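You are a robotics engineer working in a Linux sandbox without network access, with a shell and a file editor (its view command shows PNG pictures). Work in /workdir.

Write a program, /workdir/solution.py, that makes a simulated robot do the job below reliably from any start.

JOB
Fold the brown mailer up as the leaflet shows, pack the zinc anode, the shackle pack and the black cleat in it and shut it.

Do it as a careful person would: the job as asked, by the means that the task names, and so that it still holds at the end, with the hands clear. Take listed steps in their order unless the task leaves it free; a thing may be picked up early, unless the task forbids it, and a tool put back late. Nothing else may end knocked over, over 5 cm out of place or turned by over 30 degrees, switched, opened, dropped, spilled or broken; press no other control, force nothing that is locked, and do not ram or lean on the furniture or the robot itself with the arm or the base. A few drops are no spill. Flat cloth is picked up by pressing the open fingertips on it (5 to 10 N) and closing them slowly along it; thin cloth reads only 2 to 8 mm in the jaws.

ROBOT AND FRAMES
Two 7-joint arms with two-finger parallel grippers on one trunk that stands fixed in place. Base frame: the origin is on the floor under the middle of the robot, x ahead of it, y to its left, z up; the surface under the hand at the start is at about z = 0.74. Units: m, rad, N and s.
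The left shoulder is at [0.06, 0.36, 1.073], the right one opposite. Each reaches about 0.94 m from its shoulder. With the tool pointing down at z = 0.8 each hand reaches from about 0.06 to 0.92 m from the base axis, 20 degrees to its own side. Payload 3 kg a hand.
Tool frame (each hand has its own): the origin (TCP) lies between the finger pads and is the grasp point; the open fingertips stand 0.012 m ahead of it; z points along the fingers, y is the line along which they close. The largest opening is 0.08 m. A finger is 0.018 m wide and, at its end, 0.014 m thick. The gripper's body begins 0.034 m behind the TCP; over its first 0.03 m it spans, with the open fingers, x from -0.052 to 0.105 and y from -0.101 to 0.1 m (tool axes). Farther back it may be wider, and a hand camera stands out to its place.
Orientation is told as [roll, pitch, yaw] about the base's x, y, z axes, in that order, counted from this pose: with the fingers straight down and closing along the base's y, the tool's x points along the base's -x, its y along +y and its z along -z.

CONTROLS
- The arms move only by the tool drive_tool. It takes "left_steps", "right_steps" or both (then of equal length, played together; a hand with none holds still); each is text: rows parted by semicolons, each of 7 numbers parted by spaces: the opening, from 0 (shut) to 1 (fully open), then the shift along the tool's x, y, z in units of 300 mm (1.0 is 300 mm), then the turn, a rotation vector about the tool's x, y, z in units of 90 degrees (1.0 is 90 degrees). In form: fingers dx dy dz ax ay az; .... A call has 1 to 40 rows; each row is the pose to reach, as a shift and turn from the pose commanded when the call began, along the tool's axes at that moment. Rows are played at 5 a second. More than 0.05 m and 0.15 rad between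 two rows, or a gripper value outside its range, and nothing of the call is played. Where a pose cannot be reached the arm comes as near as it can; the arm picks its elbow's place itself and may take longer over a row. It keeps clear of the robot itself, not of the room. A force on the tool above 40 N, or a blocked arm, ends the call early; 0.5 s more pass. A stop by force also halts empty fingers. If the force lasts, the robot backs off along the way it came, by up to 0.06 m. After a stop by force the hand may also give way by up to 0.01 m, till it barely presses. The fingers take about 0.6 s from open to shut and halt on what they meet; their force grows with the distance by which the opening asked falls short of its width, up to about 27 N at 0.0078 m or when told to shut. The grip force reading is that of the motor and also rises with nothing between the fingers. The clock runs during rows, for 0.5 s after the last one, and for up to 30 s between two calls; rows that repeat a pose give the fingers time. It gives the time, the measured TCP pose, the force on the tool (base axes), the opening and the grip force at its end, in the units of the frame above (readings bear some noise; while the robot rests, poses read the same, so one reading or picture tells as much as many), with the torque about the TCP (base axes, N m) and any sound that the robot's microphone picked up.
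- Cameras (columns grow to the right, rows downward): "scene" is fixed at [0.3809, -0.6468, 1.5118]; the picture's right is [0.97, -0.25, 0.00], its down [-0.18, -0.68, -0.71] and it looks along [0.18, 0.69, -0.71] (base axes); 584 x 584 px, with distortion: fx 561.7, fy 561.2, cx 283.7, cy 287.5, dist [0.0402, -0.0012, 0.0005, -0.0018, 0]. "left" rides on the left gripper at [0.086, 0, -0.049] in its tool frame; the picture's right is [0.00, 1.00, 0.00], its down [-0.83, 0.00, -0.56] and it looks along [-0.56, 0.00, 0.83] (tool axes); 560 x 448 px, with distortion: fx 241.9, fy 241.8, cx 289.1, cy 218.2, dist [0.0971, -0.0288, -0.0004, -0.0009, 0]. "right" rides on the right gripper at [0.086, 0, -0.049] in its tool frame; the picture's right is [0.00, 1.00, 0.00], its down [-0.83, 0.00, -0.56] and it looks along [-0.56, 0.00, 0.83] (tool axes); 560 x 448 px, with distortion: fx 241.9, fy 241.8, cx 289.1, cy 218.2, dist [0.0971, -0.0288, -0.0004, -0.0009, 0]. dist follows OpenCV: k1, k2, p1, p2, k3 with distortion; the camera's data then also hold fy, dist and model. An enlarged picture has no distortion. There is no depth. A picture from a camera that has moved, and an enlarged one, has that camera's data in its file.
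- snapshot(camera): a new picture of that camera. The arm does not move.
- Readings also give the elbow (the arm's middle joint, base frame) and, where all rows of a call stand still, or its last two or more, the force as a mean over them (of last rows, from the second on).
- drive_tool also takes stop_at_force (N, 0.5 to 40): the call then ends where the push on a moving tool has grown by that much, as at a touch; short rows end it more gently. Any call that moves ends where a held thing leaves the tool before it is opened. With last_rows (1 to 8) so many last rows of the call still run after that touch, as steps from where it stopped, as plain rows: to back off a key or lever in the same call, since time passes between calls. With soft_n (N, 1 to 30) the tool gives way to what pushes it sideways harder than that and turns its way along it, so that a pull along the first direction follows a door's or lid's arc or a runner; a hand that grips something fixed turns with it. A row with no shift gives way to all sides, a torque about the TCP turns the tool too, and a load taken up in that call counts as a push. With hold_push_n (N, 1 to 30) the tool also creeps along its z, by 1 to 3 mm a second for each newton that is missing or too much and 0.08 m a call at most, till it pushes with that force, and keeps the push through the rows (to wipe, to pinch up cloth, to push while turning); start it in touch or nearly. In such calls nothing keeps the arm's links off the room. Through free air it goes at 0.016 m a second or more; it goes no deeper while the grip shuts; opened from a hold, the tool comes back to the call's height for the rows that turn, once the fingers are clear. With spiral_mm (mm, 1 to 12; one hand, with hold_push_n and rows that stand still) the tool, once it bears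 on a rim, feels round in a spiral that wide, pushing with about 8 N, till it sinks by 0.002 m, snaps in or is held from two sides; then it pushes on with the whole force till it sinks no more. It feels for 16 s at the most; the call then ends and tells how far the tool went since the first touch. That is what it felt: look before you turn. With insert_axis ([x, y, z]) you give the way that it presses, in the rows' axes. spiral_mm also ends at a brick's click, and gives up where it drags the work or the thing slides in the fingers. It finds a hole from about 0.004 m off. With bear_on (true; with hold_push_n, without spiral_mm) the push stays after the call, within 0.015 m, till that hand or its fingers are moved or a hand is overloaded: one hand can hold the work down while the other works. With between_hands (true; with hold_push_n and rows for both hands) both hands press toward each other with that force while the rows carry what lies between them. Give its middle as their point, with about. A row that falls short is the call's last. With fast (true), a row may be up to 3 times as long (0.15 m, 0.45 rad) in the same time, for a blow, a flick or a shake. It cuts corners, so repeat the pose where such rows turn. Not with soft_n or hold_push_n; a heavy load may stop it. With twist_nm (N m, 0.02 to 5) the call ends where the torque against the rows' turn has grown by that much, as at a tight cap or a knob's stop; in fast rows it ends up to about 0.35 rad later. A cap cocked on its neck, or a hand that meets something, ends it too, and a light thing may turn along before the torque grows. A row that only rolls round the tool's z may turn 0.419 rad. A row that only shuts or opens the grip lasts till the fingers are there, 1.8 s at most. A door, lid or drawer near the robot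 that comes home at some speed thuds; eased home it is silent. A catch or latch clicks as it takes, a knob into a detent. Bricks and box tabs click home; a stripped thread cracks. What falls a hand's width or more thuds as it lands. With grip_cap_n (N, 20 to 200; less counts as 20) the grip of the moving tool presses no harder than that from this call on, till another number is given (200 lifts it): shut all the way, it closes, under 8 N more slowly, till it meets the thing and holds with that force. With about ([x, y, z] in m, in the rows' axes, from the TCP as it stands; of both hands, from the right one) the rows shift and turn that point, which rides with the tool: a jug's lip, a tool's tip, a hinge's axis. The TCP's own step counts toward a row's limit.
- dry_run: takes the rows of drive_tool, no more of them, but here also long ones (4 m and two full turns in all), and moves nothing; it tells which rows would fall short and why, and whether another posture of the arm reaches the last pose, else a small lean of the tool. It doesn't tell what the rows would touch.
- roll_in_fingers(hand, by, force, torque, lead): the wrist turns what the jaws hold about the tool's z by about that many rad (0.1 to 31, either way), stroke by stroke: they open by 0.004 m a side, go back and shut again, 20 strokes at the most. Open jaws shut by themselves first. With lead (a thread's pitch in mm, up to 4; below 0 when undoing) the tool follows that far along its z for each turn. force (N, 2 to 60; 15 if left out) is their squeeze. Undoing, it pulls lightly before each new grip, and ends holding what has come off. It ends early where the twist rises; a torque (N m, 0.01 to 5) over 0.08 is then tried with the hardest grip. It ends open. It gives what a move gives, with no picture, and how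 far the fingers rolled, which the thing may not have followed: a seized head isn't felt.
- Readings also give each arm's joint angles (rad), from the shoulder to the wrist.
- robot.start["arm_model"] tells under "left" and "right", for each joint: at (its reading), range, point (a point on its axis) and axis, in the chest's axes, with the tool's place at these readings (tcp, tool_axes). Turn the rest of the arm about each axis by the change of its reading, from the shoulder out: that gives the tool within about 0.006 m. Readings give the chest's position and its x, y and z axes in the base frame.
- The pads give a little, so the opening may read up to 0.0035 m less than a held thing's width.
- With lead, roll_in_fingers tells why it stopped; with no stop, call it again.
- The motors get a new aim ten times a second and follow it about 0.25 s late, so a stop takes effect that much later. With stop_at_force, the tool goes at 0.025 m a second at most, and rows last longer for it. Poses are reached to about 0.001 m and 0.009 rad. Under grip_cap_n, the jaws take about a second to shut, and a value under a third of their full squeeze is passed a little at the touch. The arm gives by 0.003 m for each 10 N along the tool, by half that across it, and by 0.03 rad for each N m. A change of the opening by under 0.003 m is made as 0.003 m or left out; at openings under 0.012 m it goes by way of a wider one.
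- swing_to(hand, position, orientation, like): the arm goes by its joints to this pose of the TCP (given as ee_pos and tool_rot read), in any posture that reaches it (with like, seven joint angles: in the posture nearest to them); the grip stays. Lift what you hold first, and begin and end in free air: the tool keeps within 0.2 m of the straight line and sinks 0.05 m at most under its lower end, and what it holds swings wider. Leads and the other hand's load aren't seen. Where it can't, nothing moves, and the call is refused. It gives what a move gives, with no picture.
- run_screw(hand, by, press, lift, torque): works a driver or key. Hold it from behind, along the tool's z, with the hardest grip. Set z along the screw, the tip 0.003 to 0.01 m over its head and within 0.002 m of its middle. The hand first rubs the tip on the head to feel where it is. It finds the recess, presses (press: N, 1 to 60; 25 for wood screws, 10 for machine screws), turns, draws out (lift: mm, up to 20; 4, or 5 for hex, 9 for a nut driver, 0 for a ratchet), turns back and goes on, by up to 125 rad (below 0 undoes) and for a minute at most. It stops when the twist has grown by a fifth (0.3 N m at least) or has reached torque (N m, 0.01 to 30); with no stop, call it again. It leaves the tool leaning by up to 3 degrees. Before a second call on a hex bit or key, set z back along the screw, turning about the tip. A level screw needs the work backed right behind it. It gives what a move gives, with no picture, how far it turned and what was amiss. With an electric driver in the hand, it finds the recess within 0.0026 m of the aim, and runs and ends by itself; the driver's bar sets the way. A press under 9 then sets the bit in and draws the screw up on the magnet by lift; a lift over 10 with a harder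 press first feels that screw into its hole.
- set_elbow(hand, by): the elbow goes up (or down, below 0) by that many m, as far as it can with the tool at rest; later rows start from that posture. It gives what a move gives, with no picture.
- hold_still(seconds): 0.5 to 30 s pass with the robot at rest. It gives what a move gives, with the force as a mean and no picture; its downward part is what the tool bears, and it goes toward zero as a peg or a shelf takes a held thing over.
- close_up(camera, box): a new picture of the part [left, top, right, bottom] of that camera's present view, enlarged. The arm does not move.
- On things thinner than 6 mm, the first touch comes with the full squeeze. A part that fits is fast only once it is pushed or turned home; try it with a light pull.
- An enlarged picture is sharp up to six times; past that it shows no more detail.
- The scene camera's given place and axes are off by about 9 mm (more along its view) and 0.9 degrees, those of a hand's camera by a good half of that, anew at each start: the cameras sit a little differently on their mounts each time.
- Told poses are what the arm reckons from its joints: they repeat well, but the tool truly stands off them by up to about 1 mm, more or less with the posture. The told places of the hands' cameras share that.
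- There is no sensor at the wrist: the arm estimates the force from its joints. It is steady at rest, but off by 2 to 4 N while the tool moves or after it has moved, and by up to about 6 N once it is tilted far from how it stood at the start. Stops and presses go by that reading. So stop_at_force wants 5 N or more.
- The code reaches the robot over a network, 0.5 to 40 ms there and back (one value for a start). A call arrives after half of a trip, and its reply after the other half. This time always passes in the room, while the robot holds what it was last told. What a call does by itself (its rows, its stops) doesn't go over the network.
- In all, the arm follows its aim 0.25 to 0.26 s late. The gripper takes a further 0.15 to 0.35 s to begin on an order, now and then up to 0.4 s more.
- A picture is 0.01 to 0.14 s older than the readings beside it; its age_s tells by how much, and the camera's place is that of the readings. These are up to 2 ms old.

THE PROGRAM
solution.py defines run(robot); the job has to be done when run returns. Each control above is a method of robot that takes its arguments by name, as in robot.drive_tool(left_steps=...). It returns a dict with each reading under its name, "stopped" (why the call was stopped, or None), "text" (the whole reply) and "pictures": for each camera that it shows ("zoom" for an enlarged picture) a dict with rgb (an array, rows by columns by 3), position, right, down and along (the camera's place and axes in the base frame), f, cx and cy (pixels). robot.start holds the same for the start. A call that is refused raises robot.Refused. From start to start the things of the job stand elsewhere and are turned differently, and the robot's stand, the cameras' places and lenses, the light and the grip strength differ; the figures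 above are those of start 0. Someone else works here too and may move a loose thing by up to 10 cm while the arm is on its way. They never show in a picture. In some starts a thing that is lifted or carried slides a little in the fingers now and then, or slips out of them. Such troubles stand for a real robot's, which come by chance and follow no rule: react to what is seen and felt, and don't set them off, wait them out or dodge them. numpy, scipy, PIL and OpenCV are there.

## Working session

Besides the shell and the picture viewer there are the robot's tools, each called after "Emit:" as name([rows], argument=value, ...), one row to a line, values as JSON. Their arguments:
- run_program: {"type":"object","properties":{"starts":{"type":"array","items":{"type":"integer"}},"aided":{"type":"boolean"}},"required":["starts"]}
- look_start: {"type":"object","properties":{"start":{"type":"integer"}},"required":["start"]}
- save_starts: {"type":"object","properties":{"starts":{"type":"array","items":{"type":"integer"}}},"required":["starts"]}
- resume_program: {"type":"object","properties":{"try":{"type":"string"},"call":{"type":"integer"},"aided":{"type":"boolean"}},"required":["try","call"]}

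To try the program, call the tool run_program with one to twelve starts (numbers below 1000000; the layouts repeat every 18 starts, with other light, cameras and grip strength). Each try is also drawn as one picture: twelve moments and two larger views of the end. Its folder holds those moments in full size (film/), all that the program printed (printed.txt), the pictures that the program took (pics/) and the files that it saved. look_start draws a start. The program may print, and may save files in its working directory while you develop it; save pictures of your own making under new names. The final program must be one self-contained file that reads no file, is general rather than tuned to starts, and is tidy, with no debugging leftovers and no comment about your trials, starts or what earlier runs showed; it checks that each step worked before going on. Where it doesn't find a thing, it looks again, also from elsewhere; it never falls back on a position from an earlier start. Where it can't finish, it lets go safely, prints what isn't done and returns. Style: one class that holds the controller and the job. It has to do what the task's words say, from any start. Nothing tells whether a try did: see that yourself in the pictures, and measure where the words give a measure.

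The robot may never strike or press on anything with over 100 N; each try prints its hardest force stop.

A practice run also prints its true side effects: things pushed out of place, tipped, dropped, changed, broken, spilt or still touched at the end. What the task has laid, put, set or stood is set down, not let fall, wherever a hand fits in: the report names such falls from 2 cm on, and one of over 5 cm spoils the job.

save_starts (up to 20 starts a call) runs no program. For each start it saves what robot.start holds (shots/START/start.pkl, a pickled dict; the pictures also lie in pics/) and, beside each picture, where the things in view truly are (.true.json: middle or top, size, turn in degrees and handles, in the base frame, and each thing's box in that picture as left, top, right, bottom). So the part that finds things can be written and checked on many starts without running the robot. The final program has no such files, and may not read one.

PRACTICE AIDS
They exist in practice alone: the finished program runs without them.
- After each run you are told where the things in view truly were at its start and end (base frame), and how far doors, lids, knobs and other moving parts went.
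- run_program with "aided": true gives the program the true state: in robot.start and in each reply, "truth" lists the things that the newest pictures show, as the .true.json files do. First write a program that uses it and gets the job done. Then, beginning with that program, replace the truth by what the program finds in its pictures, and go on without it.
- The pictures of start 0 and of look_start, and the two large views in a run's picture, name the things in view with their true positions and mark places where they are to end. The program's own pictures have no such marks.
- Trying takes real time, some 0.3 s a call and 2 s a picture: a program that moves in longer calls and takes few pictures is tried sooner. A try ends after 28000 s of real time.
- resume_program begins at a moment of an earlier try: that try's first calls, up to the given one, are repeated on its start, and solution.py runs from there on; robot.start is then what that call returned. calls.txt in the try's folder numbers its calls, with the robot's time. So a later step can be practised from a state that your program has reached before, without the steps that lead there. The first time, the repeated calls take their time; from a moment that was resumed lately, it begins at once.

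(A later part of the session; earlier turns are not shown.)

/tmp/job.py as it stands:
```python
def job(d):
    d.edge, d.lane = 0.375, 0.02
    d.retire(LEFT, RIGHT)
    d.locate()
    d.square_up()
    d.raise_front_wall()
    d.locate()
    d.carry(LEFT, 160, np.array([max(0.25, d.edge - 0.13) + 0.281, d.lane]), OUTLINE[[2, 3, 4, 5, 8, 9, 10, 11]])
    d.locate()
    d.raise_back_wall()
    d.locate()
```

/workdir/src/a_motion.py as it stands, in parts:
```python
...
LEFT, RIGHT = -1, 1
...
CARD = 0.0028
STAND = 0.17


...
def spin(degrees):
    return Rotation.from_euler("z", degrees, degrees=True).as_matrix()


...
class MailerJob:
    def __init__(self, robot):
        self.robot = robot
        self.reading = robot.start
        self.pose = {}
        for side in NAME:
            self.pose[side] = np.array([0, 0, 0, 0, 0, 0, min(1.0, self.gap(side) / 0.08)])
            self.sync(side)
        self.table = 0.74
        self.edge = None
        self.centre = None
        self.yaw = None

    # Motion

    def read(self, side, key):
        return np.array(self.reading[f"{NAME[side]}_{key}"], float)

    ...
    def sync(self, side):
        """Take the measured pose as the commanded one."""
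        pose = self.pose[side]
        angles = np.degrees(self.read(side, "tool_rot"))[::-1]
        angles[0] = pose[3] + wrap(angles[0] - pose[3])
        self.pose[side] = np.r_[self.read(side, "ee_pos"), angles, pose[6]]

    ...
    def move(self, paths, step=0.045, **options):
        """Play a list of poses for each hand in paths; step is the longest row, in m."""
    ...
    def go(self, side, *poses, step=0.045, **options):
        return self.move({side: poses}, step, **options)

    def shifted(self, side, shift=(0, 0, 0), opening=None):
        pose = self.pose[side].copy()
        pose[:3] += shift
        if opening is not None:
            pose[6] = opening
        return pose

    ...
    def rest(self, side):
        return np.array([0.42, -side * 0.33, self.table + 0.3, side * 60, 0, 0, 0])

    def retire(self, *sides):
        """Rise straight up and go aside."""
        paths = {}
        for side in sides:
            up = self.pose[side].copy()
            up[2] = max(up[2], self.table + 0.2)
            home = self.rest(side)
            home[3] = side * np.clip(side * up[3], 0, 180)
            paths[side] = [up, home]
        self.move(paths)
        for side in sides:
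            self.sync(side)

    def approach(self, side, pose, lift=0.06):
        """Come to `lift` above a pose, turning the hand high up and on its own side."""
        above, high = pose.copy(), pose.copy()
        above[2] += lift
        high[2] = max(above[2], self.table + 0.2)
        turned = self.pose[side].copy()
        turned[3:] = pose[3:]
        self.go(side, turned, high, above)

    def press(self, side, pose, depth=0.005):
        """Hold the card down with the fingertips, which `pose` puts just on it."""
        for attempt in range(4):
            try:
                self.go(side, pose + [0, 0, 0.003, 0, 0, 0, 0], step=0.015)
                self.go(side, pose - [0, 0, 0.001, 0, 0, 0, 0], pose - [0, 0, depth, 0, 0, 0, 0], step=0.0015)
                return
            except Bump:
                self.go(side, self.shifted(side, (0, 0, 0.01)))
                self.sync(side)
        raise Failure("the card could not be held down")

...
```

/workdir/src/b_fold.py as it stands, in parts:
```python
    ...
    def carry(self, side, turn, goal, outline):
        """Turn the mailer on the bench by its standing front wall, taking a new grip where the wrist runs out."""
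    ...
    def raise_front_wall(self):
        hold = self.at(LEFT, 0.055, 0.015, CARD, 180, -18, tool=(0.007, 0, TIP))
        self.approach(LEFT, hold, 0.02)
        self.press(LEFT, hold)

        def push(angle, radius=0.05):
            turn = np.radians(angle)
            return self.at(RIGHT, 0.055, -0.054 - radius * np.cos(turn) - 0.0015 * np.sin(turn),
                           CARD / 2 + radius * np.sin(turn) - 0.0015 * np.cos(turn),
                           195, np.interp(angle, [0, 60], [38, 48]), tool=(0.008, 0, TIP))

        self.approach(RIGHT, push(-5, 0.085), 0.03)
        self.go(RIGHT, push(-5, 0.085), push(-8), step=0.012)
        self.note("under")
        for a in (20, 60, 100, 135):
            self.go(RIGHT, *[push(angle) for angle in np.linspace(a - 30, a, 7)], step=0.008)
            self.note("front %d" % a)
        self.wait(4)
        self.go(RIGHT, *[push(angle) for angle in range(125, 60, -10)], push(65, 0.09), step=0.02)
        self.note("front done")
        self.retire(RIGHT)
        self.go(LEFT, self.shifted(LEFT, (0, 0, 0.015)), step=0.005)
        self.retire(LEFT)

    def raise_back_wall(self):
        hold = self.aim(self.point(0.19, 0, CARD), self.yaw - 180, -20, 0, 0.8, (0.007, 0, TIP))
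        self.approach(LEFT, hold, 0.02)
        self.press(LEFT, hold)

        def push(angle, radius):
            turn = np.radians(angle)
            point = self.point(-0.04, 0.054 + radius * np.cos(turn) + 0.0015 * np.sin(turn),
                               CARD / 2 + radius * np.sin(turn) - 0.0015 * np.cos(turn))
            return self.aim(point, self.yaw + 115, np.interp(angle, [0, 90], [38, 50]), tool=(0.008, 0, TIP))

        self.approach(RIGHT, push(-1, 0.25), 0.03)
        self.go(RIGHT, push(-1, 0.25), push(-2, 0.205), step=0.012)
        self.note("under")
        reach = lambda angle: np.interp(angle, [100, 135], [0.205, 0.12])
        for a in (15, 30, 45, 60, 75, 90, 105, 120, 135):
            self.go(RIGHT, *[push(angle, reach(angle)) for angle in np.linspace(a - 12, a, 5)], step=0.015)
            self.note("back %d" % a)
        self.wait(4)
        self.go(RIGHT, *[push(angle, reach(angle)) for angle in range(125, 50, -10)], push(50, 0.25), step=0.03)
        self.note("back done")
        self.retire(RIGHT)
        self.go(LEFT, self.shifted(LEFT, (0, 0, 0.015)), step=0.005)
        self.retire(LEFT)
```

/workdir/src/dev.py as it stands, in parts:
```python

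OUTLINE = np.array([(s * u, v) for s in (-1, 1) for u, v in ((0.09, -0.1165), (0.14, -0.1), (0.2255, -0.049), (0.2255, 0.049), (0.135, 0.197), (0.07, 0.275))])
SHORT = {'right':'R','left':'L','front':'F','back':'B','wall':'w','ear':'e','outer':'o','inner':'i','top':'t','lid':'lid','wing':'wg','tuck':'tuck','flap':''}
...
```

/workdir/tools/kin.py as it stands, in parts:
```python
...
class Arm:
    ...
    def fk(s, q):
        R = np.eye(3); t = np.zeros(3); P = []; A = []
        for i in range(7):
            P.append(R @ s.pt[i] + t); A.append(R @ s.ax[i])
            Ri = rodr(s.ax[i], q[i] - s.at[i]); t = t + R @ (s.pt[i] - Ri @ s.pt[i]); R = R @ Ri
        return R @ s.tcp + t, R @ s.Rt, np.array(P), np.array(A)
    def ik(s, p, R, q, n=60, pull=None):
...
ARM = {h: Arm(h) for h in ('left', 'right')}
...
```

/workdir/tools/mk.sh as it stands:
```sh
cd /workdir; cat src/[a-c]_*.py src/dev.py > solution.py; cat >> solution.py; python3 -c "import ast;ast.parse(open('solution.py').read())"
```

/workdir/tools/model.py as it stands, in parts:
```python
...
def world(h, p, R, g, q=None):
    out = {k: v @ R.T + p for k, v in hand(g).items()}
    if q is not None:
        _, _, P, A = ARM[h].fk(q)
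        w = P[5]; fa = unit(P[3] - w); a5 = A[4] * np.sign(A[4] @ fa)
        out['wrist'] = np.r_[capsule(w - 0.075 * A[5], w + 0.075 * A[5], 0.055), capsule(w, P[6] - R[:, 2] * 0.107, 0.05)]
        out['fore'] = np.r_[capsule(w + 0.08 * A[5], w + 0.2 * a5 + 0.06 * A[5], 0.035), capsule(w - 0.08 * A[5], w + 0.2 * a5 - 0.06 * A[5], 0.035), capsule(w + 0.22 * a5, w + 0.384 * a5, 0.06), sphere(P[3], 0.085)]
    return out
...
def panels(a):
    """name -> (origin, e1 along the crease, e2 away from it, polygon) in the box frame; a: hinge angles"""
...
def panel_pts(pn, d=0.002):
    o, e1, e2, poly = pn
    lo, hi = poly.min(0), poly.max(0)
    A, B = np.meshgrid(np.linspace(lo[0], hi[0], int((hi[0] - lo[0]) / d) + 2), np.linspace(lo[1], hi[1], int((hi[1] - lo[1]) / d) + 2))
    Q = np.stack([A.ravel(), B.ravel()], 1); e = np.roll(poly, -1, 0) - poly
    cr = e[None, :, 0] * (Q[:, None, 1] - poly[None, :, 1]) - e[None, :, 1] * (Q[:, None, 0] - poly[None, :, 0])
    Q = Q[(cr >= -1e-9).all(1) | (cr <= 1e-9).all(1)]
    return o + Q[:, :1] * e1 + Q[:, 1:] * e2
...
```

View /workdir/start0/pics/000_scene.png

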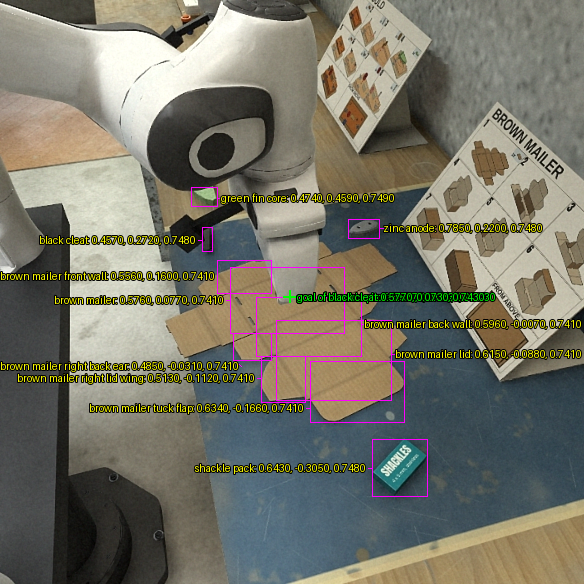

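```bash
cd /workdir && ls view | head -50; ls runs; cat runs/027_start15/log.txt; ls runs/027_start15; cat tools/p.sh tools/last.sh tools/tile.py tools/geo.py
```

```text
a.png
blank.png
leaf.png
leaf0.png
mont0.png
mont1.png
002_start1
003_start0
004_start0
005_start15
006_start15
007_start15
008_start15
009_start15
010_start5
011_start15
012_start5
013_start5
014_start5
015_start5
016_start15
017_start15
018_start15
019_start15
020_start7
021_start7
022_start7
023_start7
024_start7
025_start16
026_start15
027_start15
#2 located t2  |  | l(1 -1 -0) r(-0 0 -1)
#9 located t13  | d(1 9 1) -3 t0 | l(1 -1 0) r(-1 1 -2)
#16 located t22  | d(0 5 1) -2 t0 | l(0 -1 -1) r(-1 2 1)
#23 !!  ["right hand out of reach, approached as far as the arm can: row 2 (row 2: the arm would meet the robot's body; short by 0.03 m and 0.0 rad)"] 
FAILED a pose is out of reach
#26 end t41  | d(0 0 0) 0 t0 | l(-5 2 18) r(1 1 -0) [ 1.   0.6 -0.4  2.1  0.6  0.8 -3. ] [ 0.6 -1.  -0.8  3.  -1.2  0.5 -2.5]
calls.txt
film
film.png
log.txt
pics
printed.txt
solution.py
#!/bin/bash
d=${1:-$(ls -d /workdir/runs/* | tail -1)}
cat $d/log.txt | cut -c1-${2:-330}
#!/bin/bash
ls -d /workdir/runs/* | tail -1
import sys, glob
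from PIL import Image, ImageDraw
# tile.py out cols width files...
out, cols, w = sys.argv[1], int(sys.argv[2]), int(sys.argv[3])
fs = sys.argv[4:]
ims = [Image.open(f).convert('RGB') for f in fs]
h = max(int(im.height * w / im.width) for im in ims)
M = Image.new('RGB', (cols * w, h * ((len(ims) + cols - 1) // cols)))
for i, (f, im) in enumerate(zip(fs, ims)):
    im = im.resize((w, int(im.height * w / im.width)), Image.LANCZOS)
    ImageDraw.Draw(im).text((4, 4), f.split('/')[-1], fill=(255, 255, 0))
    M.paste(im, ((i % cols) * w, (i // cols) * h))
M.save(out)
import numpy as np, cv2, json
from PIL import Image
def load(png):
    c=json.load(open(png[:-4]+'.json')); c['rgb']=np.array(Image.open(png).convert('RGB'))
    for k in ('position','right','down','along'): c[k]=np.array(c[k],float)
    return c
def project(c,P):
    P=np.asarray(P,float)-c['position']
    z=P@c['along']; x=P@c['right']/z; y=P@c['down']/z
    if c.get('dist') is not None:
        k1,k2,p1,p2,k3=c['dist']; r2=x*x+y*y; g=1+k1*r2+k2*r2*r2+k3*r2**3
        x,y=x*g+2*p1*x*y+p2*(r2+2*x*x), y*g+p1*(r2+2*y*y)+2*p2*x*y
    return np.stack([c['f']*x+c['cx'],c.get('fy',c['f'])*y+c['cy']],-1)
def rectify(c,ctr,yaw,ur,vr,res,z):
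    u=np.arange(ur[0],ur[1],res); v=np.arange(vr[1],vr[0],-res)
    U,V=np.meshgrid(u,v); co,si=np.cos(yaw),np.sin(yaw)
    P=np.stack([ctr[0]+co*U-si*V,ctr[1]+si*U+co*V,np.full_like(U,z)],-1)
    px=project(c,P).astype(np.float32)
    return cv2.remap(c['rgb'],px[...,0],px[...,1],cv2.INTER_LINEAR)
```

View /workdir/view/leaf.png

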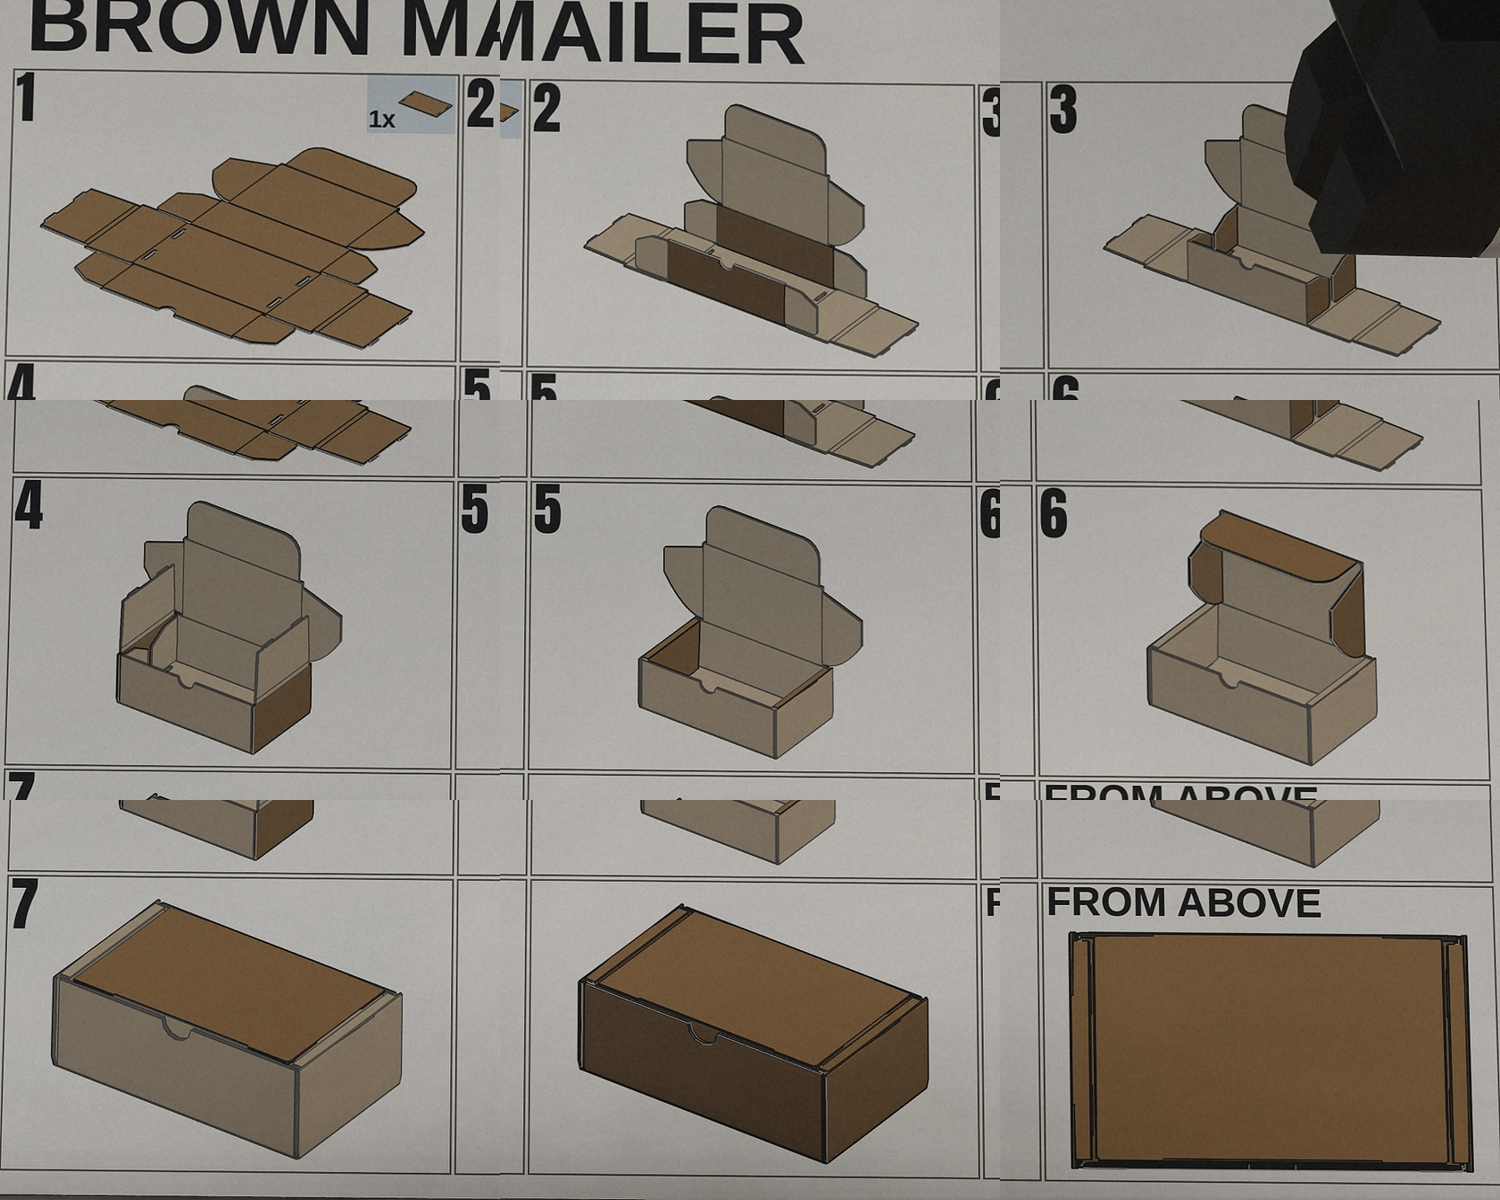

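View /workdir/view/mont0.png

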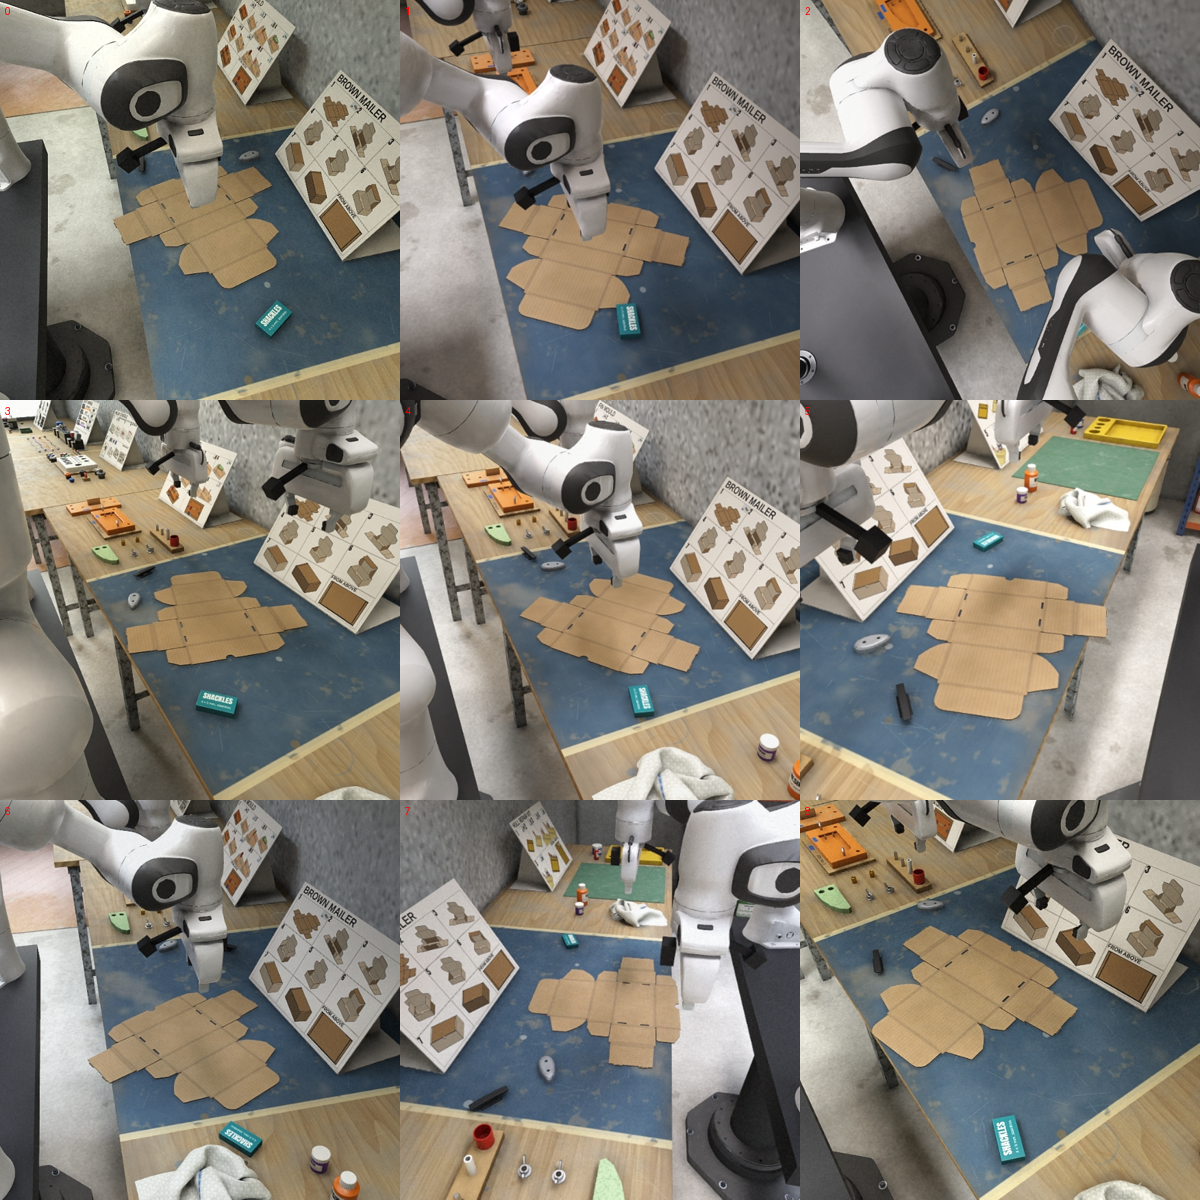

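```bash
cd /workdir && python3 - <<'E'
import re
s=open('src/a_motion.py').read()
s=s.replace('''        high[2] = max(above[2], self.table + 0.2)
        turned = self.pose[side].copy()
        turned[3:] = pose[3:]
        self.go(side, turned, high, above)
''','''        high[2] = max(above[2], self.table + 0.2)
        high[4:6] *= 0.3
        turned = self.pose[side].copy()
        turned[3:] = pose[3], 0, 0, pose[6]
        self.go(side, turned, high, above)
''')
s=s.replace('''            up[2] = max(up[2], self.table + 0.2)
''','''            up[2] = max(up[2], self.table + 0.2)
            up[4:6] *= 0.3
''')
open('src/a_motion.py','w').write(s)
E
bash tools/mk.sh < /tmp/job.py
```

```text
(no output)
```

Emit:
run_program(starts=[15], aided=true)

```text
start 15: the program ran to its end; ended at 43 s after 25 calls; force stops 0; side effects: parcel is still touched; picture: runs/028_start15/film.png
truly, at the start (base frame, m): brown mailer middle [0.52, 0.006, 0.741], turned -91.0 degrees; zinc anode middle [0.544, 0.326, 0.748], turned 111.0 degrees; brown mailer inside top [0.524, 0.006, 0.743], turned -91.0 degrees; shackle pack middle [0.606, -0.294, 0.748], turned -60.0 degrees; black cleat middle [0.814, 0.291, 0.748], turned -176.0 degrees; brown mailer right outer wall middle [0.518, -0.119, 0.741], turned to -0.0 degrees (shut 90.0, open 0.0); brown mailer right wall top middle [0.517, -0.154, 0.741], turned to 0.0 degrees (shut 90.0, open 0.0); brown mailer right inner wall middle [0.517, -0.188, 0.741], turned to 0.0 degrees (shut 90.0, open 0.0); brown mailer right front ear middle [0.434, -0.106, 0.741], turned to -0.0 degrees (shut 90.0, open 0.0); brown mailer right back ear middle [0.602, -0.109, 0.741], turned to 0.0 degrees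 (shut 90.0, open 0.0); brown mailer front wall middle [0.435, 0.007, 0.741], turned to 0.0 degrees (shut 90.0, open 0.0); brown mailer left inner wall middle [0.523, 0.2, 0.741], turned to 0.0 degrees (shut 90.0, open 0.0); brown mailer back wall middle [0.605, 0.005, 0.741], turned to -0.0 degrees (shut 90.0, open 0.0); brown mailer left wall top middle [0.522, 0.166, 0.741], turned to 0.0 degrees (shut 90.0, open 0.0); brown mailer right lid wing middle [0.688, -0.102, 0.741], turned to 0.0 degrees (shut 90.0, open 0.0); red pouring cup middle [0.705, 0.448, 0.77], turned -90.0 degrees
truly, at the end (base frame, m): brown mailer middle [0.461, 0.019, 0.741], turned -92.0 degrees; brown mailer inside top [0.465, 0.019, 0.743], turned -92.0 degrees; shackle pack middle [0.606, -0.294, 0.748], turned -60.0 degrees; black cleat middle [0.814, 0.291, 0.748], turned -176.0 degrees; brown mailer left outer wall middle [0.466, 0.144, 0.741], turned to 0.0 degrees (shut 90.0, open 0.0); brown mailer back wall middle [0.547, 0.016, 0.741], turned to 0.0 degrees (shut 90.0, open 0.0); brown mailer left back ear middle [0.549, 0.13, 0.742], turned to 0.1 degrees (shut 90.0, open 0.0); brown mailer left wall top middle [0.467, 0.179, 0.742], turned to 0.0 degrees (shut 90.0, open 0.0); brown mailer front wall middle [0.376, 0.022, 0.742], turned to 0.0 degrees (shut 90.0, open 0.0); brown mailer left front ear middle [0.381, 0.136, 0.742], turned to 0.0 degrees (shut 90.0, open 0.0); brown mailer left inner wall middle [0.468, 0.213, 0.742], turned to 0.0 degrees (shut 90.0, open 0.0); brown mailer left lid wing middle [0.634, 0.118, 0.742], turned to 0.1 degrees (shut 90.0, open 0.0); brown mailer lid middle [0.63, 0.013, 0.742], turned to 0.0 degrees (shut 90.0, open 0.0); brown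 mailer right outer wall middle [0.456, -0.106, 0.742], turned to 0.0 degrees (shut 90.0, open 0.0); brown mailer right back ear middle [0.541, -0.098, 0.742], turned to 0.1 degrees (shut 90.0, open 0.0); brown mailer right front ear middle [0.373, -0.092, 0.742], turned to 0.0 degrees (shut 90.0, open 0.0)
truly, parts that move: brown mailer right outer wall turns from 90 (shut) to 0 (open) degrees: -0 at the start, -0 to -0 on the way, 0 at the end; brown mailer right wall top turns from 90 (shut) to 0 (open) degrees: 0 at the start, 0 to 0.1 on the way, 0.1 at the end; brown mailer right inner wall turns from 90 (shut) to 0 (open) degrees: 0 at the start, 0 to 0 on the way, 0 at the end; brown mailer right front ear turns from 90 (shut) to 0 (open) degrees: -0 at the start, -0 to -0 on the way, 0 at the end; brown mailer right back ear turns from 90 (shut) to 0 (open) degrees: 0 at the start, 0 to 0.1 on the way, 0.1 at the end; brown mailer front wall turns from 90 (shut) to 0 (open) degrees: 0 at the start, 0 to 0 on the way, 0 at the end; brown mailer left inner wall turns from 90 (shut) to 0 (open) degrees: 0 at the start, 0 to 0 on the way, 0 at the end; brown mailer back wall turns from 90 (shut) to 0 (open) degrees: -0 at the start, -0 to -0 on the way, 0 at the end
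```

```bash
cd /workdir && bash tools/p.sh
```

```text
#2 located t3  |  | l(1 -0 0) r(-2 0 -0)
#9 located t14  | d(1 8 1) -2 t0 | l(0 -0 0) r(-2 2 -1)
#16 located t24  | d(1 4 1) -2 t0 | l(0 0 -0) r(-2 1 -1)
#22 !!  ['right hand out of reach, approached as far as the arm can: row 14 (row 14: the arm would meet the other arm; short by 0.023 m and 0.017 rad)'] 
FAILED a pose is out of reach
#25 end t43  | d(0 0 0) 0 t0 | l(-4 2 17) r(-1 0 -1) [ 0.9  0.6 -0.3  2.1  0.5  0.8 -3. ] [ 1.3 -0.3 -0.4  2.8 -0.5  0.5 -2.1]
```

```bash
cd /workdir && cat > /tmp/t.py <<'E'
import sys; sys.path.insert(0,'/workdir/tools')
from model import *
np.set_printoptions(precision=3,suppress=True)
for ql,qr in (([ 1.,0.6,-0.4,2.1,0.6,0.8,-3. ],[ 0.6,-1.,-0.8,3.,-1.2,0.5,-2.5]),([ 0.9,0.6,-0.3,2.1,0.5,0.8,-3. ],[ 1.3,-0.3,-0.4,2.8,-0.5,0.5,-2.1])):
    H={}
    for h,q in (('left',ql),('right',qr)):
        p,R,P,A=ARM[h].fk(np.array(q)); H[h]=world(h,p,R,0,np.array(q)); print(h,p,'wrist',P[5],'elbow',P[3])
    for k,P in H['left'].items():
        print(k,[(k2,int(1e3*cKDTree(P).query(Q)[0].min())) for k2,Q in H['right'].items() if cKDTree(P).query(Q)[0].min()<0.09])
print(ARM['right'].rng)
E
python3 /tmp/t.py; cat runs/028_start15/calls.txt | cut -c1-200 | tail -8
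```

```text
left [0.48  0.053 0.773] wrist [0.455 0.073 0.996] elbow [0.217 0.174 1.291]
right [ 0.426 -0.337  1.054] wrist [ 0.253 -0.418  1.173] elbow [-0.1   -0.541  1.292]
body []
block []
cam []
l7 []
l6 []
tip []
fing []
wrist []
fore []
left [0.473 0.058 0.763] wrist [0.457 0.077 0.987] elbow [0.23  0.184 1.289]
right [ 0.298 -0.042  0.941] wrist [ 0.238 -0.14   1.134] elbow [ 0.085 -0.389  1.397]
body []
block []
cam []
l7 []
l6 []
tip []
fing []
wrist [('body', 82), ('cam', 2), ('l7', 85)]
fore [('body', 74), ('cam', 2), ('l7', 64), ('l6', 62), ('wrist', 59)]
[[-2.862  2.862]
 [-1.728  1.728]
 [-2.862  2.862]
 [ 0.105  3.037]
 [-2.862  2.862]
 [-0.576  3.124]
 [-3.648  2.077]]
18 32.1 s drive_tool
19 33.0 s drive_tool
20 34.7 s drive_tool
21 39.2 s drive_tool
22 43.2 s drive_tool
23 43.3 s snapshot
24 43.3 s snapshot
25 43.3 s snapshot
```

View /workdir/runs/028_start15/film.png

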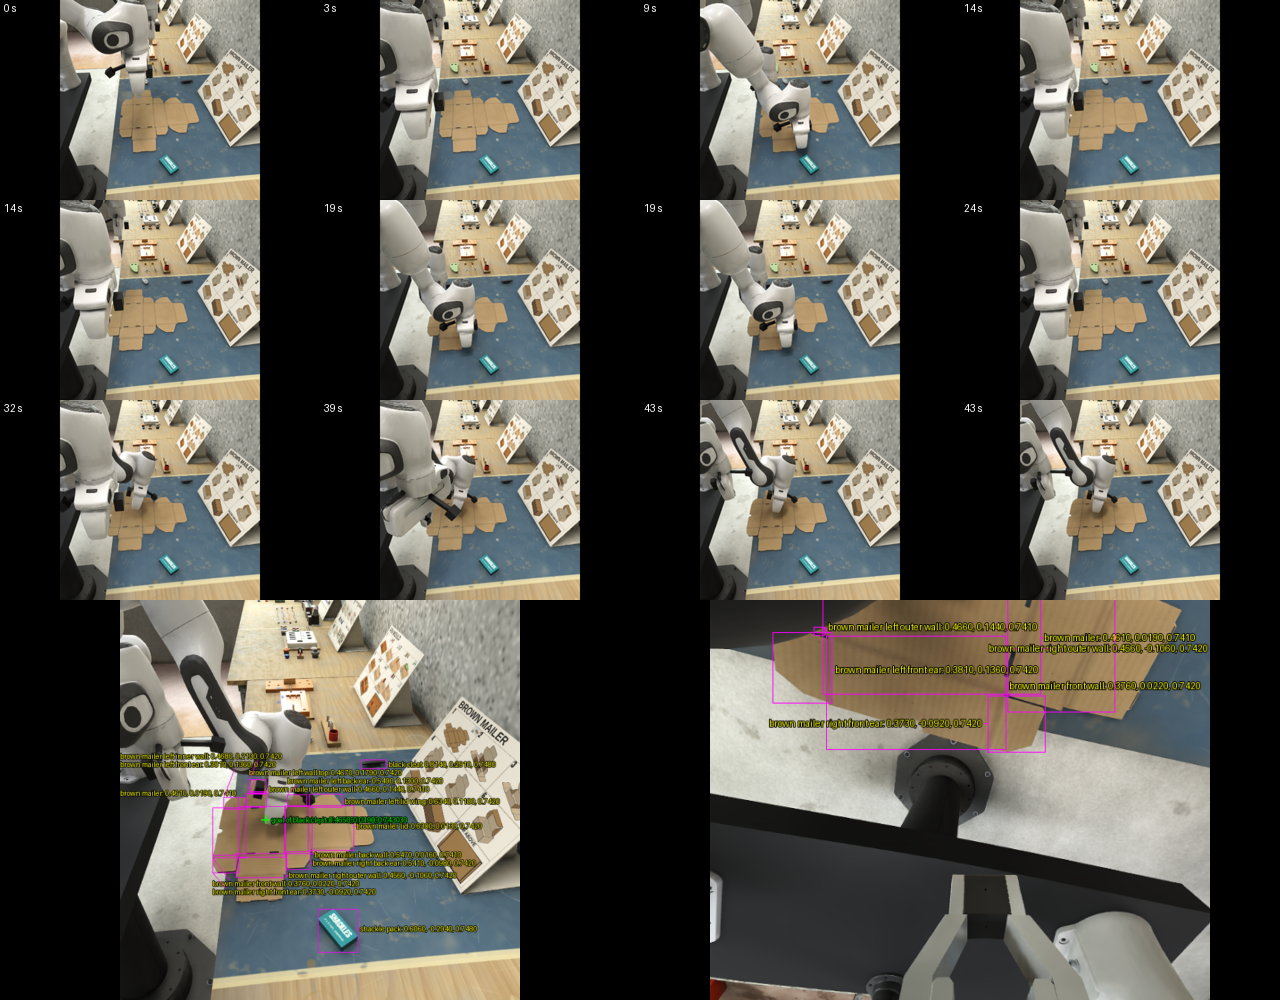

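```bash
cd /workdir && cat > tools/fake.py <<'E'
"""Offline stand-in: runs the job's motion code on the kinematic model and lists near misses."""
import sys, glob; sys.path.insert(0, '/workdir/tools')
import numpy as np, pickle, traceback
import model
from model import ARM, world, panels, panel_pts, cKDTree, T
from scipy.spatial.transform import Rotation as Rot
ns = {}
exec(''.join(open(f).read() for f in sorted(glob.glob('/workdir/src/[a-c]_*.py'))), ns)
globals().update({k: v for k, v in ns.items() if not k.startswith('__')})
np.set_printoptions(precision=3, suppress=True, linewidth=200)
H = ('left', 'right')
class Robot:
    class Refused(Exception): pass
    def __init__(s):
        s.q = {'left': np.array([0.0, -0.19, 0.084, 2.271, 0.017, 1.059, 0.073]), 'right': np.array([0.281, -0.215, 0.119, 2.327, 0.03, 1.03, 0.38])}
        s.cmd = {h: ARM[h].fk(s.q[h])[:2] + (1.0,) for h in H}; s.t = 0; s.n = 0; s.job = None; s.quiet = False; s.lim = 0.003
        s.start = s.reading()
    def reading(s):
        r = dict(stopped=None, text='', time_s=s.t)
        for h in H:
            p, R, g = s.cmd[h]
            r.update({h + '_ee_pos': p, h + '_tool_rot': Rot.from_matrix(R @ model.R0).as_euler('xyz'), h + '_finger_gap': max(0.08 * g, 0.002), h + '_force': np.zeros(3), h + '_joint angles': s.q[h], h + '_gripper_force': 0})
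        return r
    def hold_still(s, seconds): s.t += seconds; s.n += 1; return s.reading()
    def drive_tool(s, left_steps=None, right_steps=None, **kw):
        s.n += 1
        rows = {h: np.array([[float(x) for x in r.split()] for r in t.split(';')]) for h, t in zip(H, (left_steps, right_steps)) if t}
        first = dict(s.cmd); worst = {}; N = len(next(iter(rows.values()))); assert N <= 40
        def flag(k, v, i):
            if k not in worst or v < worst[k][0]: worst[k] = (v, i)
        j = s.job; trees = {}
        if not s.quiet and j.centre is not None:
            c = np.r_[j.centre, 0.74]; M = spin(j.yaw)
            if getattr(j, 'solid', True): trees = {n: cKDTree(panel_pts(p, 0.003) @ M.T + c) for n, p in panels(j.ang).items()}
        for i in range(N):
            for h in rows:
                r = rows[h][i]; p0, Ra, _ = first[h]
                p, R = p0 + Ra @ r[1:4] * 0.3, Ra @ Rot.from_rotvec(r[4:] * np.pi / 2).as_matrix()
                assert np.linalg.norm(p - s.cmd[h][0]) <= 0.0501 and Rot.from_matrix(R.T @ s.cmd[h][1]).magnitude() <= 0.1501
                s.cmd[h] = p, R, r[0]
                s.q[h], e = ARM[h].ik(p, R, s.q[h], 30)
                if s.quiet: continue
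                if e > 0.001: flag(h[0] + '.IK', -e, i)
                m = np.minimum(s.q[h] - ARM[h].rng[:, 0], ARM[h].rng[:, 1] - s.q[h])
                if m.min() < 0.04: flag(h[0] + '.j%d' % (m.argmin() + 1), m.min(), i)
                w = ARM[h].fk(s.q[h])[2][5]; d = np.linalg.norm(w - ARM[h].pt[1])
                if d < 0.27: flag(h[0] + '.own', d, i)
            if s.quiet or (i % 2 and i != N - 1): continue
            W = {h: world(h, *s.cmd[h], s.q[h]) for h in H}
            tr = cKDTree(np.concatenate(list(W['right'].values())))
            for k, P in W['left'].items():
                d = tr.query(P[::2], distance_upper_bound=0.03)[0].min()
                if d < 0.02: flag('ARMS l.' + k, d, i)
            for h in rows:
                for k, P in W[h].items():
                    m = P[:, 0] > j.edge
                    if m.any() and k != 'tip' and P[m, 2].min() < 0.746: flag('%s.%s-table' % (h[0], k), P[m, 2].min() - 0.74, i)
                    d = np.hypot(np.maximum(P[:, 0] - 0.17, 0), np.maximum(P[:, 2] - 0.74, 0)).min()
                    if d < 0.012: flag('%s.%s-stand' % (h[0], k), d, i)
                    m = P[:, 2] < 1.08
                    if m.any():
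                        d = (j.edge + 0.41 + 0.35 * (P[m, 2] - 0.74) - P[m, 0]).min()
                        if d < 0.015: flag('%s.%s-leaflet' % (h[0], k), d, i)
                    if P[:, 2].min() < 1.05:
                        for n, t in trees.items():
                            d = t.query(P, distance_upper_bound=s.lim + T)[0].min() - T / 2
                            if d < s.lim and k != 'tip': flag('%s.%s-%s' % (h[0], k, n), d, i)
        s.t += 0.2 * N + 0.5
        if worst:
            st = [f'{f.name}:{f.lineno}' for f in traceback.extract_stack() if f.filename == '<string>' and f.name not in ('call', 'move', 'go')]
            print('#%d %s (%d rows):' % (s.n, '>'.join(x.split(':')[0] for x in st[-2:]), N), ', '.join('%s %.0f@%d' % (k, 1e3 * v, i) for k, (v, i) in worst.items()))
        return s.reading()
class Fake(MailerJob):
    def __init__(s, edge=0.375, lane=0.02):
        MailerJob.__init__(s, Robot()); s.robot.job = s; s.edge, s.lane = edge, lane
        if not hasattr(s, 'ang'): s.ang = {}
    def note(s, tag, joints=False): pass
    def log(s, *a): print(*a)
    def snap(s, *a): pass
    def locate(s, *a, **k): pass
    def draw(s, name):
        r = s.robot
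        return model.draw({h: world(h, *r.cmd[h], r.q[h]) for h in H}, np.r_[s.centre, 0.74], spin(s.yaw), s.ang, name)
E
python3 - <<'E'
s=open('/workdir/src/a_motion.py').read()
a=s.index('    def retire(self'); b=s.index('    def press(self')
s=s[:a]+'''    def retire(self, *sides, lift=0.08):
        """Rise by lift and go aside."""
        paths = {}
        for side in sides:
            up = self.shifted(side, (0, 0, lift))
            home = self.rest(side)
            home[3] = side * np.clip(side * up[3], 0, 180)
            paths[side] = [up, self.aside(side, up), home]
        self.move(paths)
        for side in sides:
            self.sync(side)

    def aside(self, side, pose):
        """The pose on the way between `pose` and the hand's resting place."""
        way = pose.copy()
        way[:3] += (self.rest(side)[:3] - pose[:3]) * 0.5
        way[4:6] *= 0.5
        return way

    def approach(self, side, pose, lift=0.08):
        """Come from the resting place to `lift` above a pose, turning the hand first."""
        above = pose + [0, 0, lift, 0, 0, 0, 0]
        turned = self.pose[side].copy()
        turned[3:] = pose[3], 0, 0, pose[6]
        self.go(side, turned, self.aside(side, above), above)

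'''+s[b:]
s=s.replace("        self.yaw = None\n","        self.yaw = None\n        self.ang = {}\n")
open('/workdir/src/a_motion.py','w').write(s)
s=open('/workdir/src/b_fold.py').read()
s=s.replace('''            self.note("front %d" % a)
''','''            self.note("front %d" % a)
        self.ang["Fw"] = 80
''').replace('''            self.note("back %d" % a)
''','''            self.note("back %d" % a)
        self.ang["Bw"] = 80
''')
open('/workdir/src/b_fold.py','w').write(s)
E
cat > /tmp/t.py <<'E'
import sys; sys.path.insert(0,'/workdir/tools')
from fake import *
for edge,lane in ((0.30,-0.03),(0.375,0.02),(0.45,0.1)):
    print('==',edge,lane)
    d=Fake(edge,lane); d.centre=np.array([edge+0.082,lane]); d.yaw=-90
    d.retire(LEFT,RIGHT); d.raise_front_wall()
    d.solid=False
    d.carry(LEFT, 160, np.array([max(0.25, d.edge - 0.13) + 0.281, d.lane]), OUTLINE[[2, 3, 4, 5, 8, 9, 10, 11]])
    d.solid=True
    d.raise_back_wall()
    print(d.robot.t)
E
time python3 /tmp/t.py
```

```text
== 0.3 -0.03
#7 raise_front_wall>approach (17 rows): r.own 213@10, r.j4 1@9, r.IK -28@11, r.j6 1@16
#8 raise_front_wall (6 rows): r.IK -15@5, r.j6 1@0, r.own 228@0, r.block-stand 0@2, r.fing-Fw -0@5
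#9 raise_front_wall (7 rows): r.IK -16@0, r.j6 1@0, r.own 240@6, r.fing-Fw -0@0
#10 raise_front_wall (8 rows): r.IK -12@7, r.j6 1@0, r.own 233@6
#11 raise_front_wall (8 rows): r.IK -23@7, r.j6 1@0, r.own 234@0
#12 raise_front_wall (7 rows): r.IK -33@6, r.j6 1@0, r.own 246@0
#14 raise_front_wall (9 rows): r.IK -30@0, r.j6 1@0, r.own 218@8, r.body-Fw -1@0, r.body-RFe -1@0, r.fing-Fw -1@2, r.fing-RFe 0@0
#15 raise_front_wall>retire (11 rows): r.IK -150@7, r.j6 17@0, r.own 214@1, r.j4 6@1, r.j7 2@8Traceback (most recent call last):
  File "/tmp/t.py", line 8, in <module>
    d.carry(LEFT, 160, np.array([max(0.25, d.edge - 0.13) + 0.281, d.lane]), OUTLINE[[2, 3, 4, 5, 8, 9, 10, 11]])
                                                                             ^^^^^^^
NameError: name 'OUTLINE' is not defined

real	0m8.018s
user	0m8.011s
sys	0m0.166s
```

```bash
cd /workdir && sed -i 's/^SHORT = /SHORT = /' src/dev.py && python3 - <<'E'
s=open('/workdir/src/dev.py').read()
i=s.index('OUTLINE = '); j=s.index('\n',i)
line=s[i:j+1]; s=s.replace(line,'')
open('/workdir/src/dev.py','w').write(s)
a=open('/workdir/src/a_motion.py').read()
a=a.replace('STAND = 0.17\n','STAND = 0.17\n'+line)
open('/workdir/src/a_motion.py','w').write(a)
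E
sed -n '/^def job/,$p' runs/024_start7/solution.py | head -60; cat runs/024_start7/log.txt | cut -c1-200 | head -30; sed -n '/^def job/,$p' runs/021_start7/solution.py | head -50
```

```text
def job(d):
    c, M = d.box()
    U, V, Z = M.T
    W = lambda u, v, w: c + M @ np.array([u, v, w])
    Rl = rot(U, 15) @ frame(-Z, V)
    Rl = rot(U, -15) @ frame(-Z, V)
    def Rr(t): return rot(U, t) @ frame(-Z, -V)
    d.log('tool z', Rl[:, 2], Rr(45)[:, 2])
    d.move(left=[(W(-0.02, 0.035, 0.04), Rl), (W(-0.02, 0.10, 0.04), Rl), (W(-0.02, 0.10, 0.02),)])
    d.go('left', W(-0.02, 0.10, 0.0165 - 0.002), step=0.002)
    def pose(a, r=0.05, off=0.003):
        t = np.interp(a, [90, 150], [45, 25]); R = Rr(t)
        x = np.interp(a, [90, 150], [-0.007, 0.0])
        a = np.radians(a)
        p = W(0.03, -0.054 - r * np.cos(a) - off * np.sin(a), r * np.sin(a) - off * np.cos(a) + 0.0015)
        return p - R @ np.array([x, 0, 0.012]), R
    d.move(right=[pose(50, 0.09), pose(50)], step=0.01)
    lo = 50
    for top, hold in ((135, 0), (135, 0), (135, 3), (135, 6), (135, 15), (135, 30), (135, 30), (140, 10)):
        d.move(right=[pose(a) for a in np.arange(lo, top + 1, 10)] + [pose(top)], step=0.012)
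        if hold: d.wait(hold)
        d.show('held %d %d' % (top, hold))
        d.move(right=[pose(a) for a in np.arange(top, lo - 1, -12)], step=0.02)
        d.show('back')
    d.wait(30); d.show('later')
    d.wait(30); d.show('later')
    d.snap('scene')
tool z [-0.2582 -0.0181 -0.9659] [ 0.7054  0.0493 -0.7071]
#4 held 135 0 t=95 Bw=4 Fw=135 LFe=-1 RFe=-1 | box [0.454, 0.088, 0.746] -86 t5 | FL[-0.5, -0.7, 13.7] FR[-4.2, 0.5, -1.0]  
#5 back t=97 Fw=68 LFe=-1 RFe=-1 | box [0.454, 0.088, 0.742] -86 t0 | FL[-0.6, -0.6, 13.9] FR[0.4, 0.5, -0.2]  
#6 held 135 0 t=100 Bw=4 Fw=134 LFe=-1 RFe=-1 | box [0.454, 0.088, 0.746] -86 t4 | FL[-0.9, -0.6, 14.9] FR[-4.6, -0.4, -1.1]  
#7 back t=102 Fw=72 LFe=-1 RFe=-1 | box [0.454, 0.088, 0.742] -86 t0 | FL[0.0, -0.8, 13.8] FR[1.6, 0.9, -1.3]  
#9 held 135 3 t=108 Bw=4 Fw=135 LFe=-1 RFe=-1 | box [0.454, 0.087, 0.746] -86 t4 | FL[-0.1, -0.7, 13.8] FR[-2.8, -0.8, -0.5]  
#10 back t=110 Fw=78 LFe=-1 RFe=-1 | box [0.454, 0.087, 0.742] -86 t0 | FL[0.5, -1.0, 12.7] FR[1.4, 1.4, -0.2]  
#12 held 135 6 t=119 Bw=3 Fw=134 LFe=-1 RFe=-1 | box [0.454, 0.087, 0.744] -86 t3 | FL[0.2, -0.8, 13.8] FR[-1.9, 0.4, -0.8]  
#13 back t=121 Fw=79 LFe=-1 RFe=-1 | box [0.454, 0.087, 0.742] -86 t0 | FL[0.6, -1.1, 13.3] FR[2.0, 2.2, -1.0]  
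#15 held 135 15 t=139 Bw=4 Fw=134 LFe=-1 RFe=-1 | box [0.454, 0.087, 0.745] -86 t4 | FL[0.5, -1.1, 13.6] FR[-2.6, 0.6, 0.0]  
#16 back t=141 Fw=80 LFe=-1 RFe=-1 | box [0.454, 0.087, 0.742] -86 t0 | FL[0.9, -1.2, 12.9] FR[2.0, 0.9, -0.7]  
#18 held 135 30 t=174 Bw=3 Fw=134 LFe=-1 RFe=-1 | box [0.454, 0.087, 0.745] -86 t3 | FL[1.1, -1.3, 13.3] FR[-1.8, -0.5, -1.1]  
#19 back t=176 Fw=80 LFe=-1 RFe=-1 | box [0.454, 0.087, 0.742] -86 t0 | FL[1.1, -1.6, 13.3] FR[1.7, 1.9, -0.8]  
#21 held 135 30 t=210 Bw=3 Fw=134 LFe=-1 RFe=-1 | box [0.455, 0.087, 0.745] -86 t3 | FL[1.4, -1.5, 13.2] FR[-1.8, -0.3, -0.3]  
#22 back t=212 Fw=80 LFe=-1 RFe=-1 | box [0.455, 0.087, 0.742] -86 t0 | FL[1.7, -1.7, 12.5] FR[1.8, 1.7, -1.5]  
#24 held 140 10 t=225 Bw=4 Fw=138 LFe=-4 RFe=-4 | box [0.455, 0.087, 0.745] -86 t4 | FL[2.1, -1.7, 12.7] FR[-5.4, -1.3, 0.6]  
#25 back t=227 Fw=82 LFe=-1 RFe=-1 | box [0.455, 0.087, 0.742] -86 t0 | FL[2.2, -1.9, 12.4] FR[1.2, 1.4, -0.8]  
#26 later t=258 Fw=82 LFe=-1 RFe=-1 | box [0.455, 0.087, 0.742] -86 t0 | FL[1.2, -1.8, 13.2] FR[1.2, 1.6, -0.7]  
#27 later t=288 Fw=82 LFe=-1 RFe=-1 | box [0.455, 0.087, 0.742] -86 t0 | FL[1.1, -1.9, 13.3] FR[1.3, 1.7, -0.8]  
def job(d):
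    c, M = d.box()
    U, V, Z = M.T
    W = lambda u, v, w: c + M @ np.array([u, v, w])
    # push by the tuck end
    Rv = frame(-Z, -V)
    d.move(right=[(W(0, 0.295, 0.10), Rv, 0), (W(0, 0.295, 0.02),), (W(0, 0.295, 0.0133),)], left=([0.45, 0.36, 1.0], None, 0))
    d.go('right', W(0, 0.286 - 0.025, 0.0133), step=0.008)
    d.move(right=[(W(0, 0.27, 0.10),), (W(0.2, 0.0, 0.15),)])
    d.snap('scene'); d.show('pushed')
    c, M = d.box()
    U, V, Z = M.T
    # left hand holds, camera toward the back
    for a in (-60, -120, -179):
        d.go('left', W(-0.1, 0.03, 0.2), rot(Z, a) @ frame(-Z, -V))
    d.log(d.last['left_joint angles'])
    Rl = rot(U, -12) @ frame(-Z, V)
    d.move(left=[(W(-0.02, 0.035, 0.04), Rl), (W(-0.02, 0.035, 0.02),)])
    d.go('left', W(-0.02, 0.035, 0.0165 - 0.003), step=0.002)
    d.show('hold')
    def Rr(t): return rot(U, t) @ frame(-Z, -V)
    def tip(p, R): return p - R @ np.array([-0.007, 0, 0.010])
    def arc(a, r=0.05, off=0.003):
        a = np.radians(a)
        return W(0.03, -0.054 - r * np.cos(a) - off * np.sin(a), r * np.sin(a) - off * np.cos(a))
    d.move(right=[(W(0.03, -0.16, 0.10), Rr(30)), (W(0.03, -0.15, 0.0), Rr(45))])
    for top in (30, 60, 90, 110, 125):
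        if top == 30:
            d.go('right', tip(arc(-8), Rr(45)), Rr(45), step=0.01)
            lo = -5
        else:
            d.move(right=[(tip(arc(lo - 10, 0.09), Rr(45)), Rr(45)), (tip(arc(lo - 10), Rr(45)), Rr(45))], step=0.01)
        for a0 in range(int(lo), top, 30):
            d.move(right=[(tip(arc(a), Rr(45)), Rr(45)) for a in np.linspace(a0, min(top, a0 + 30), 7)], step=0.01)
            d.show('fold %d' % min(top, a0 + 30))
        d.snap('scene'); d.show('top')
        d.move(right=[(tip(arc(a), Rr(45)), Rr(45)) for a in np.linspace(top, max(top - 70, -8), 8)], step=0.01)
        d.show('back')
        d.wait(3); d.show('wait')
        lo = d.th['brown mailer front wall']['now']
        if lo < 5: lo = 2
        d.go('right', tip(arc(max(top - 70, -8), 0.09), Rr(45)), step=0.02)
        d.show('away')
    d.snap('scene')
```

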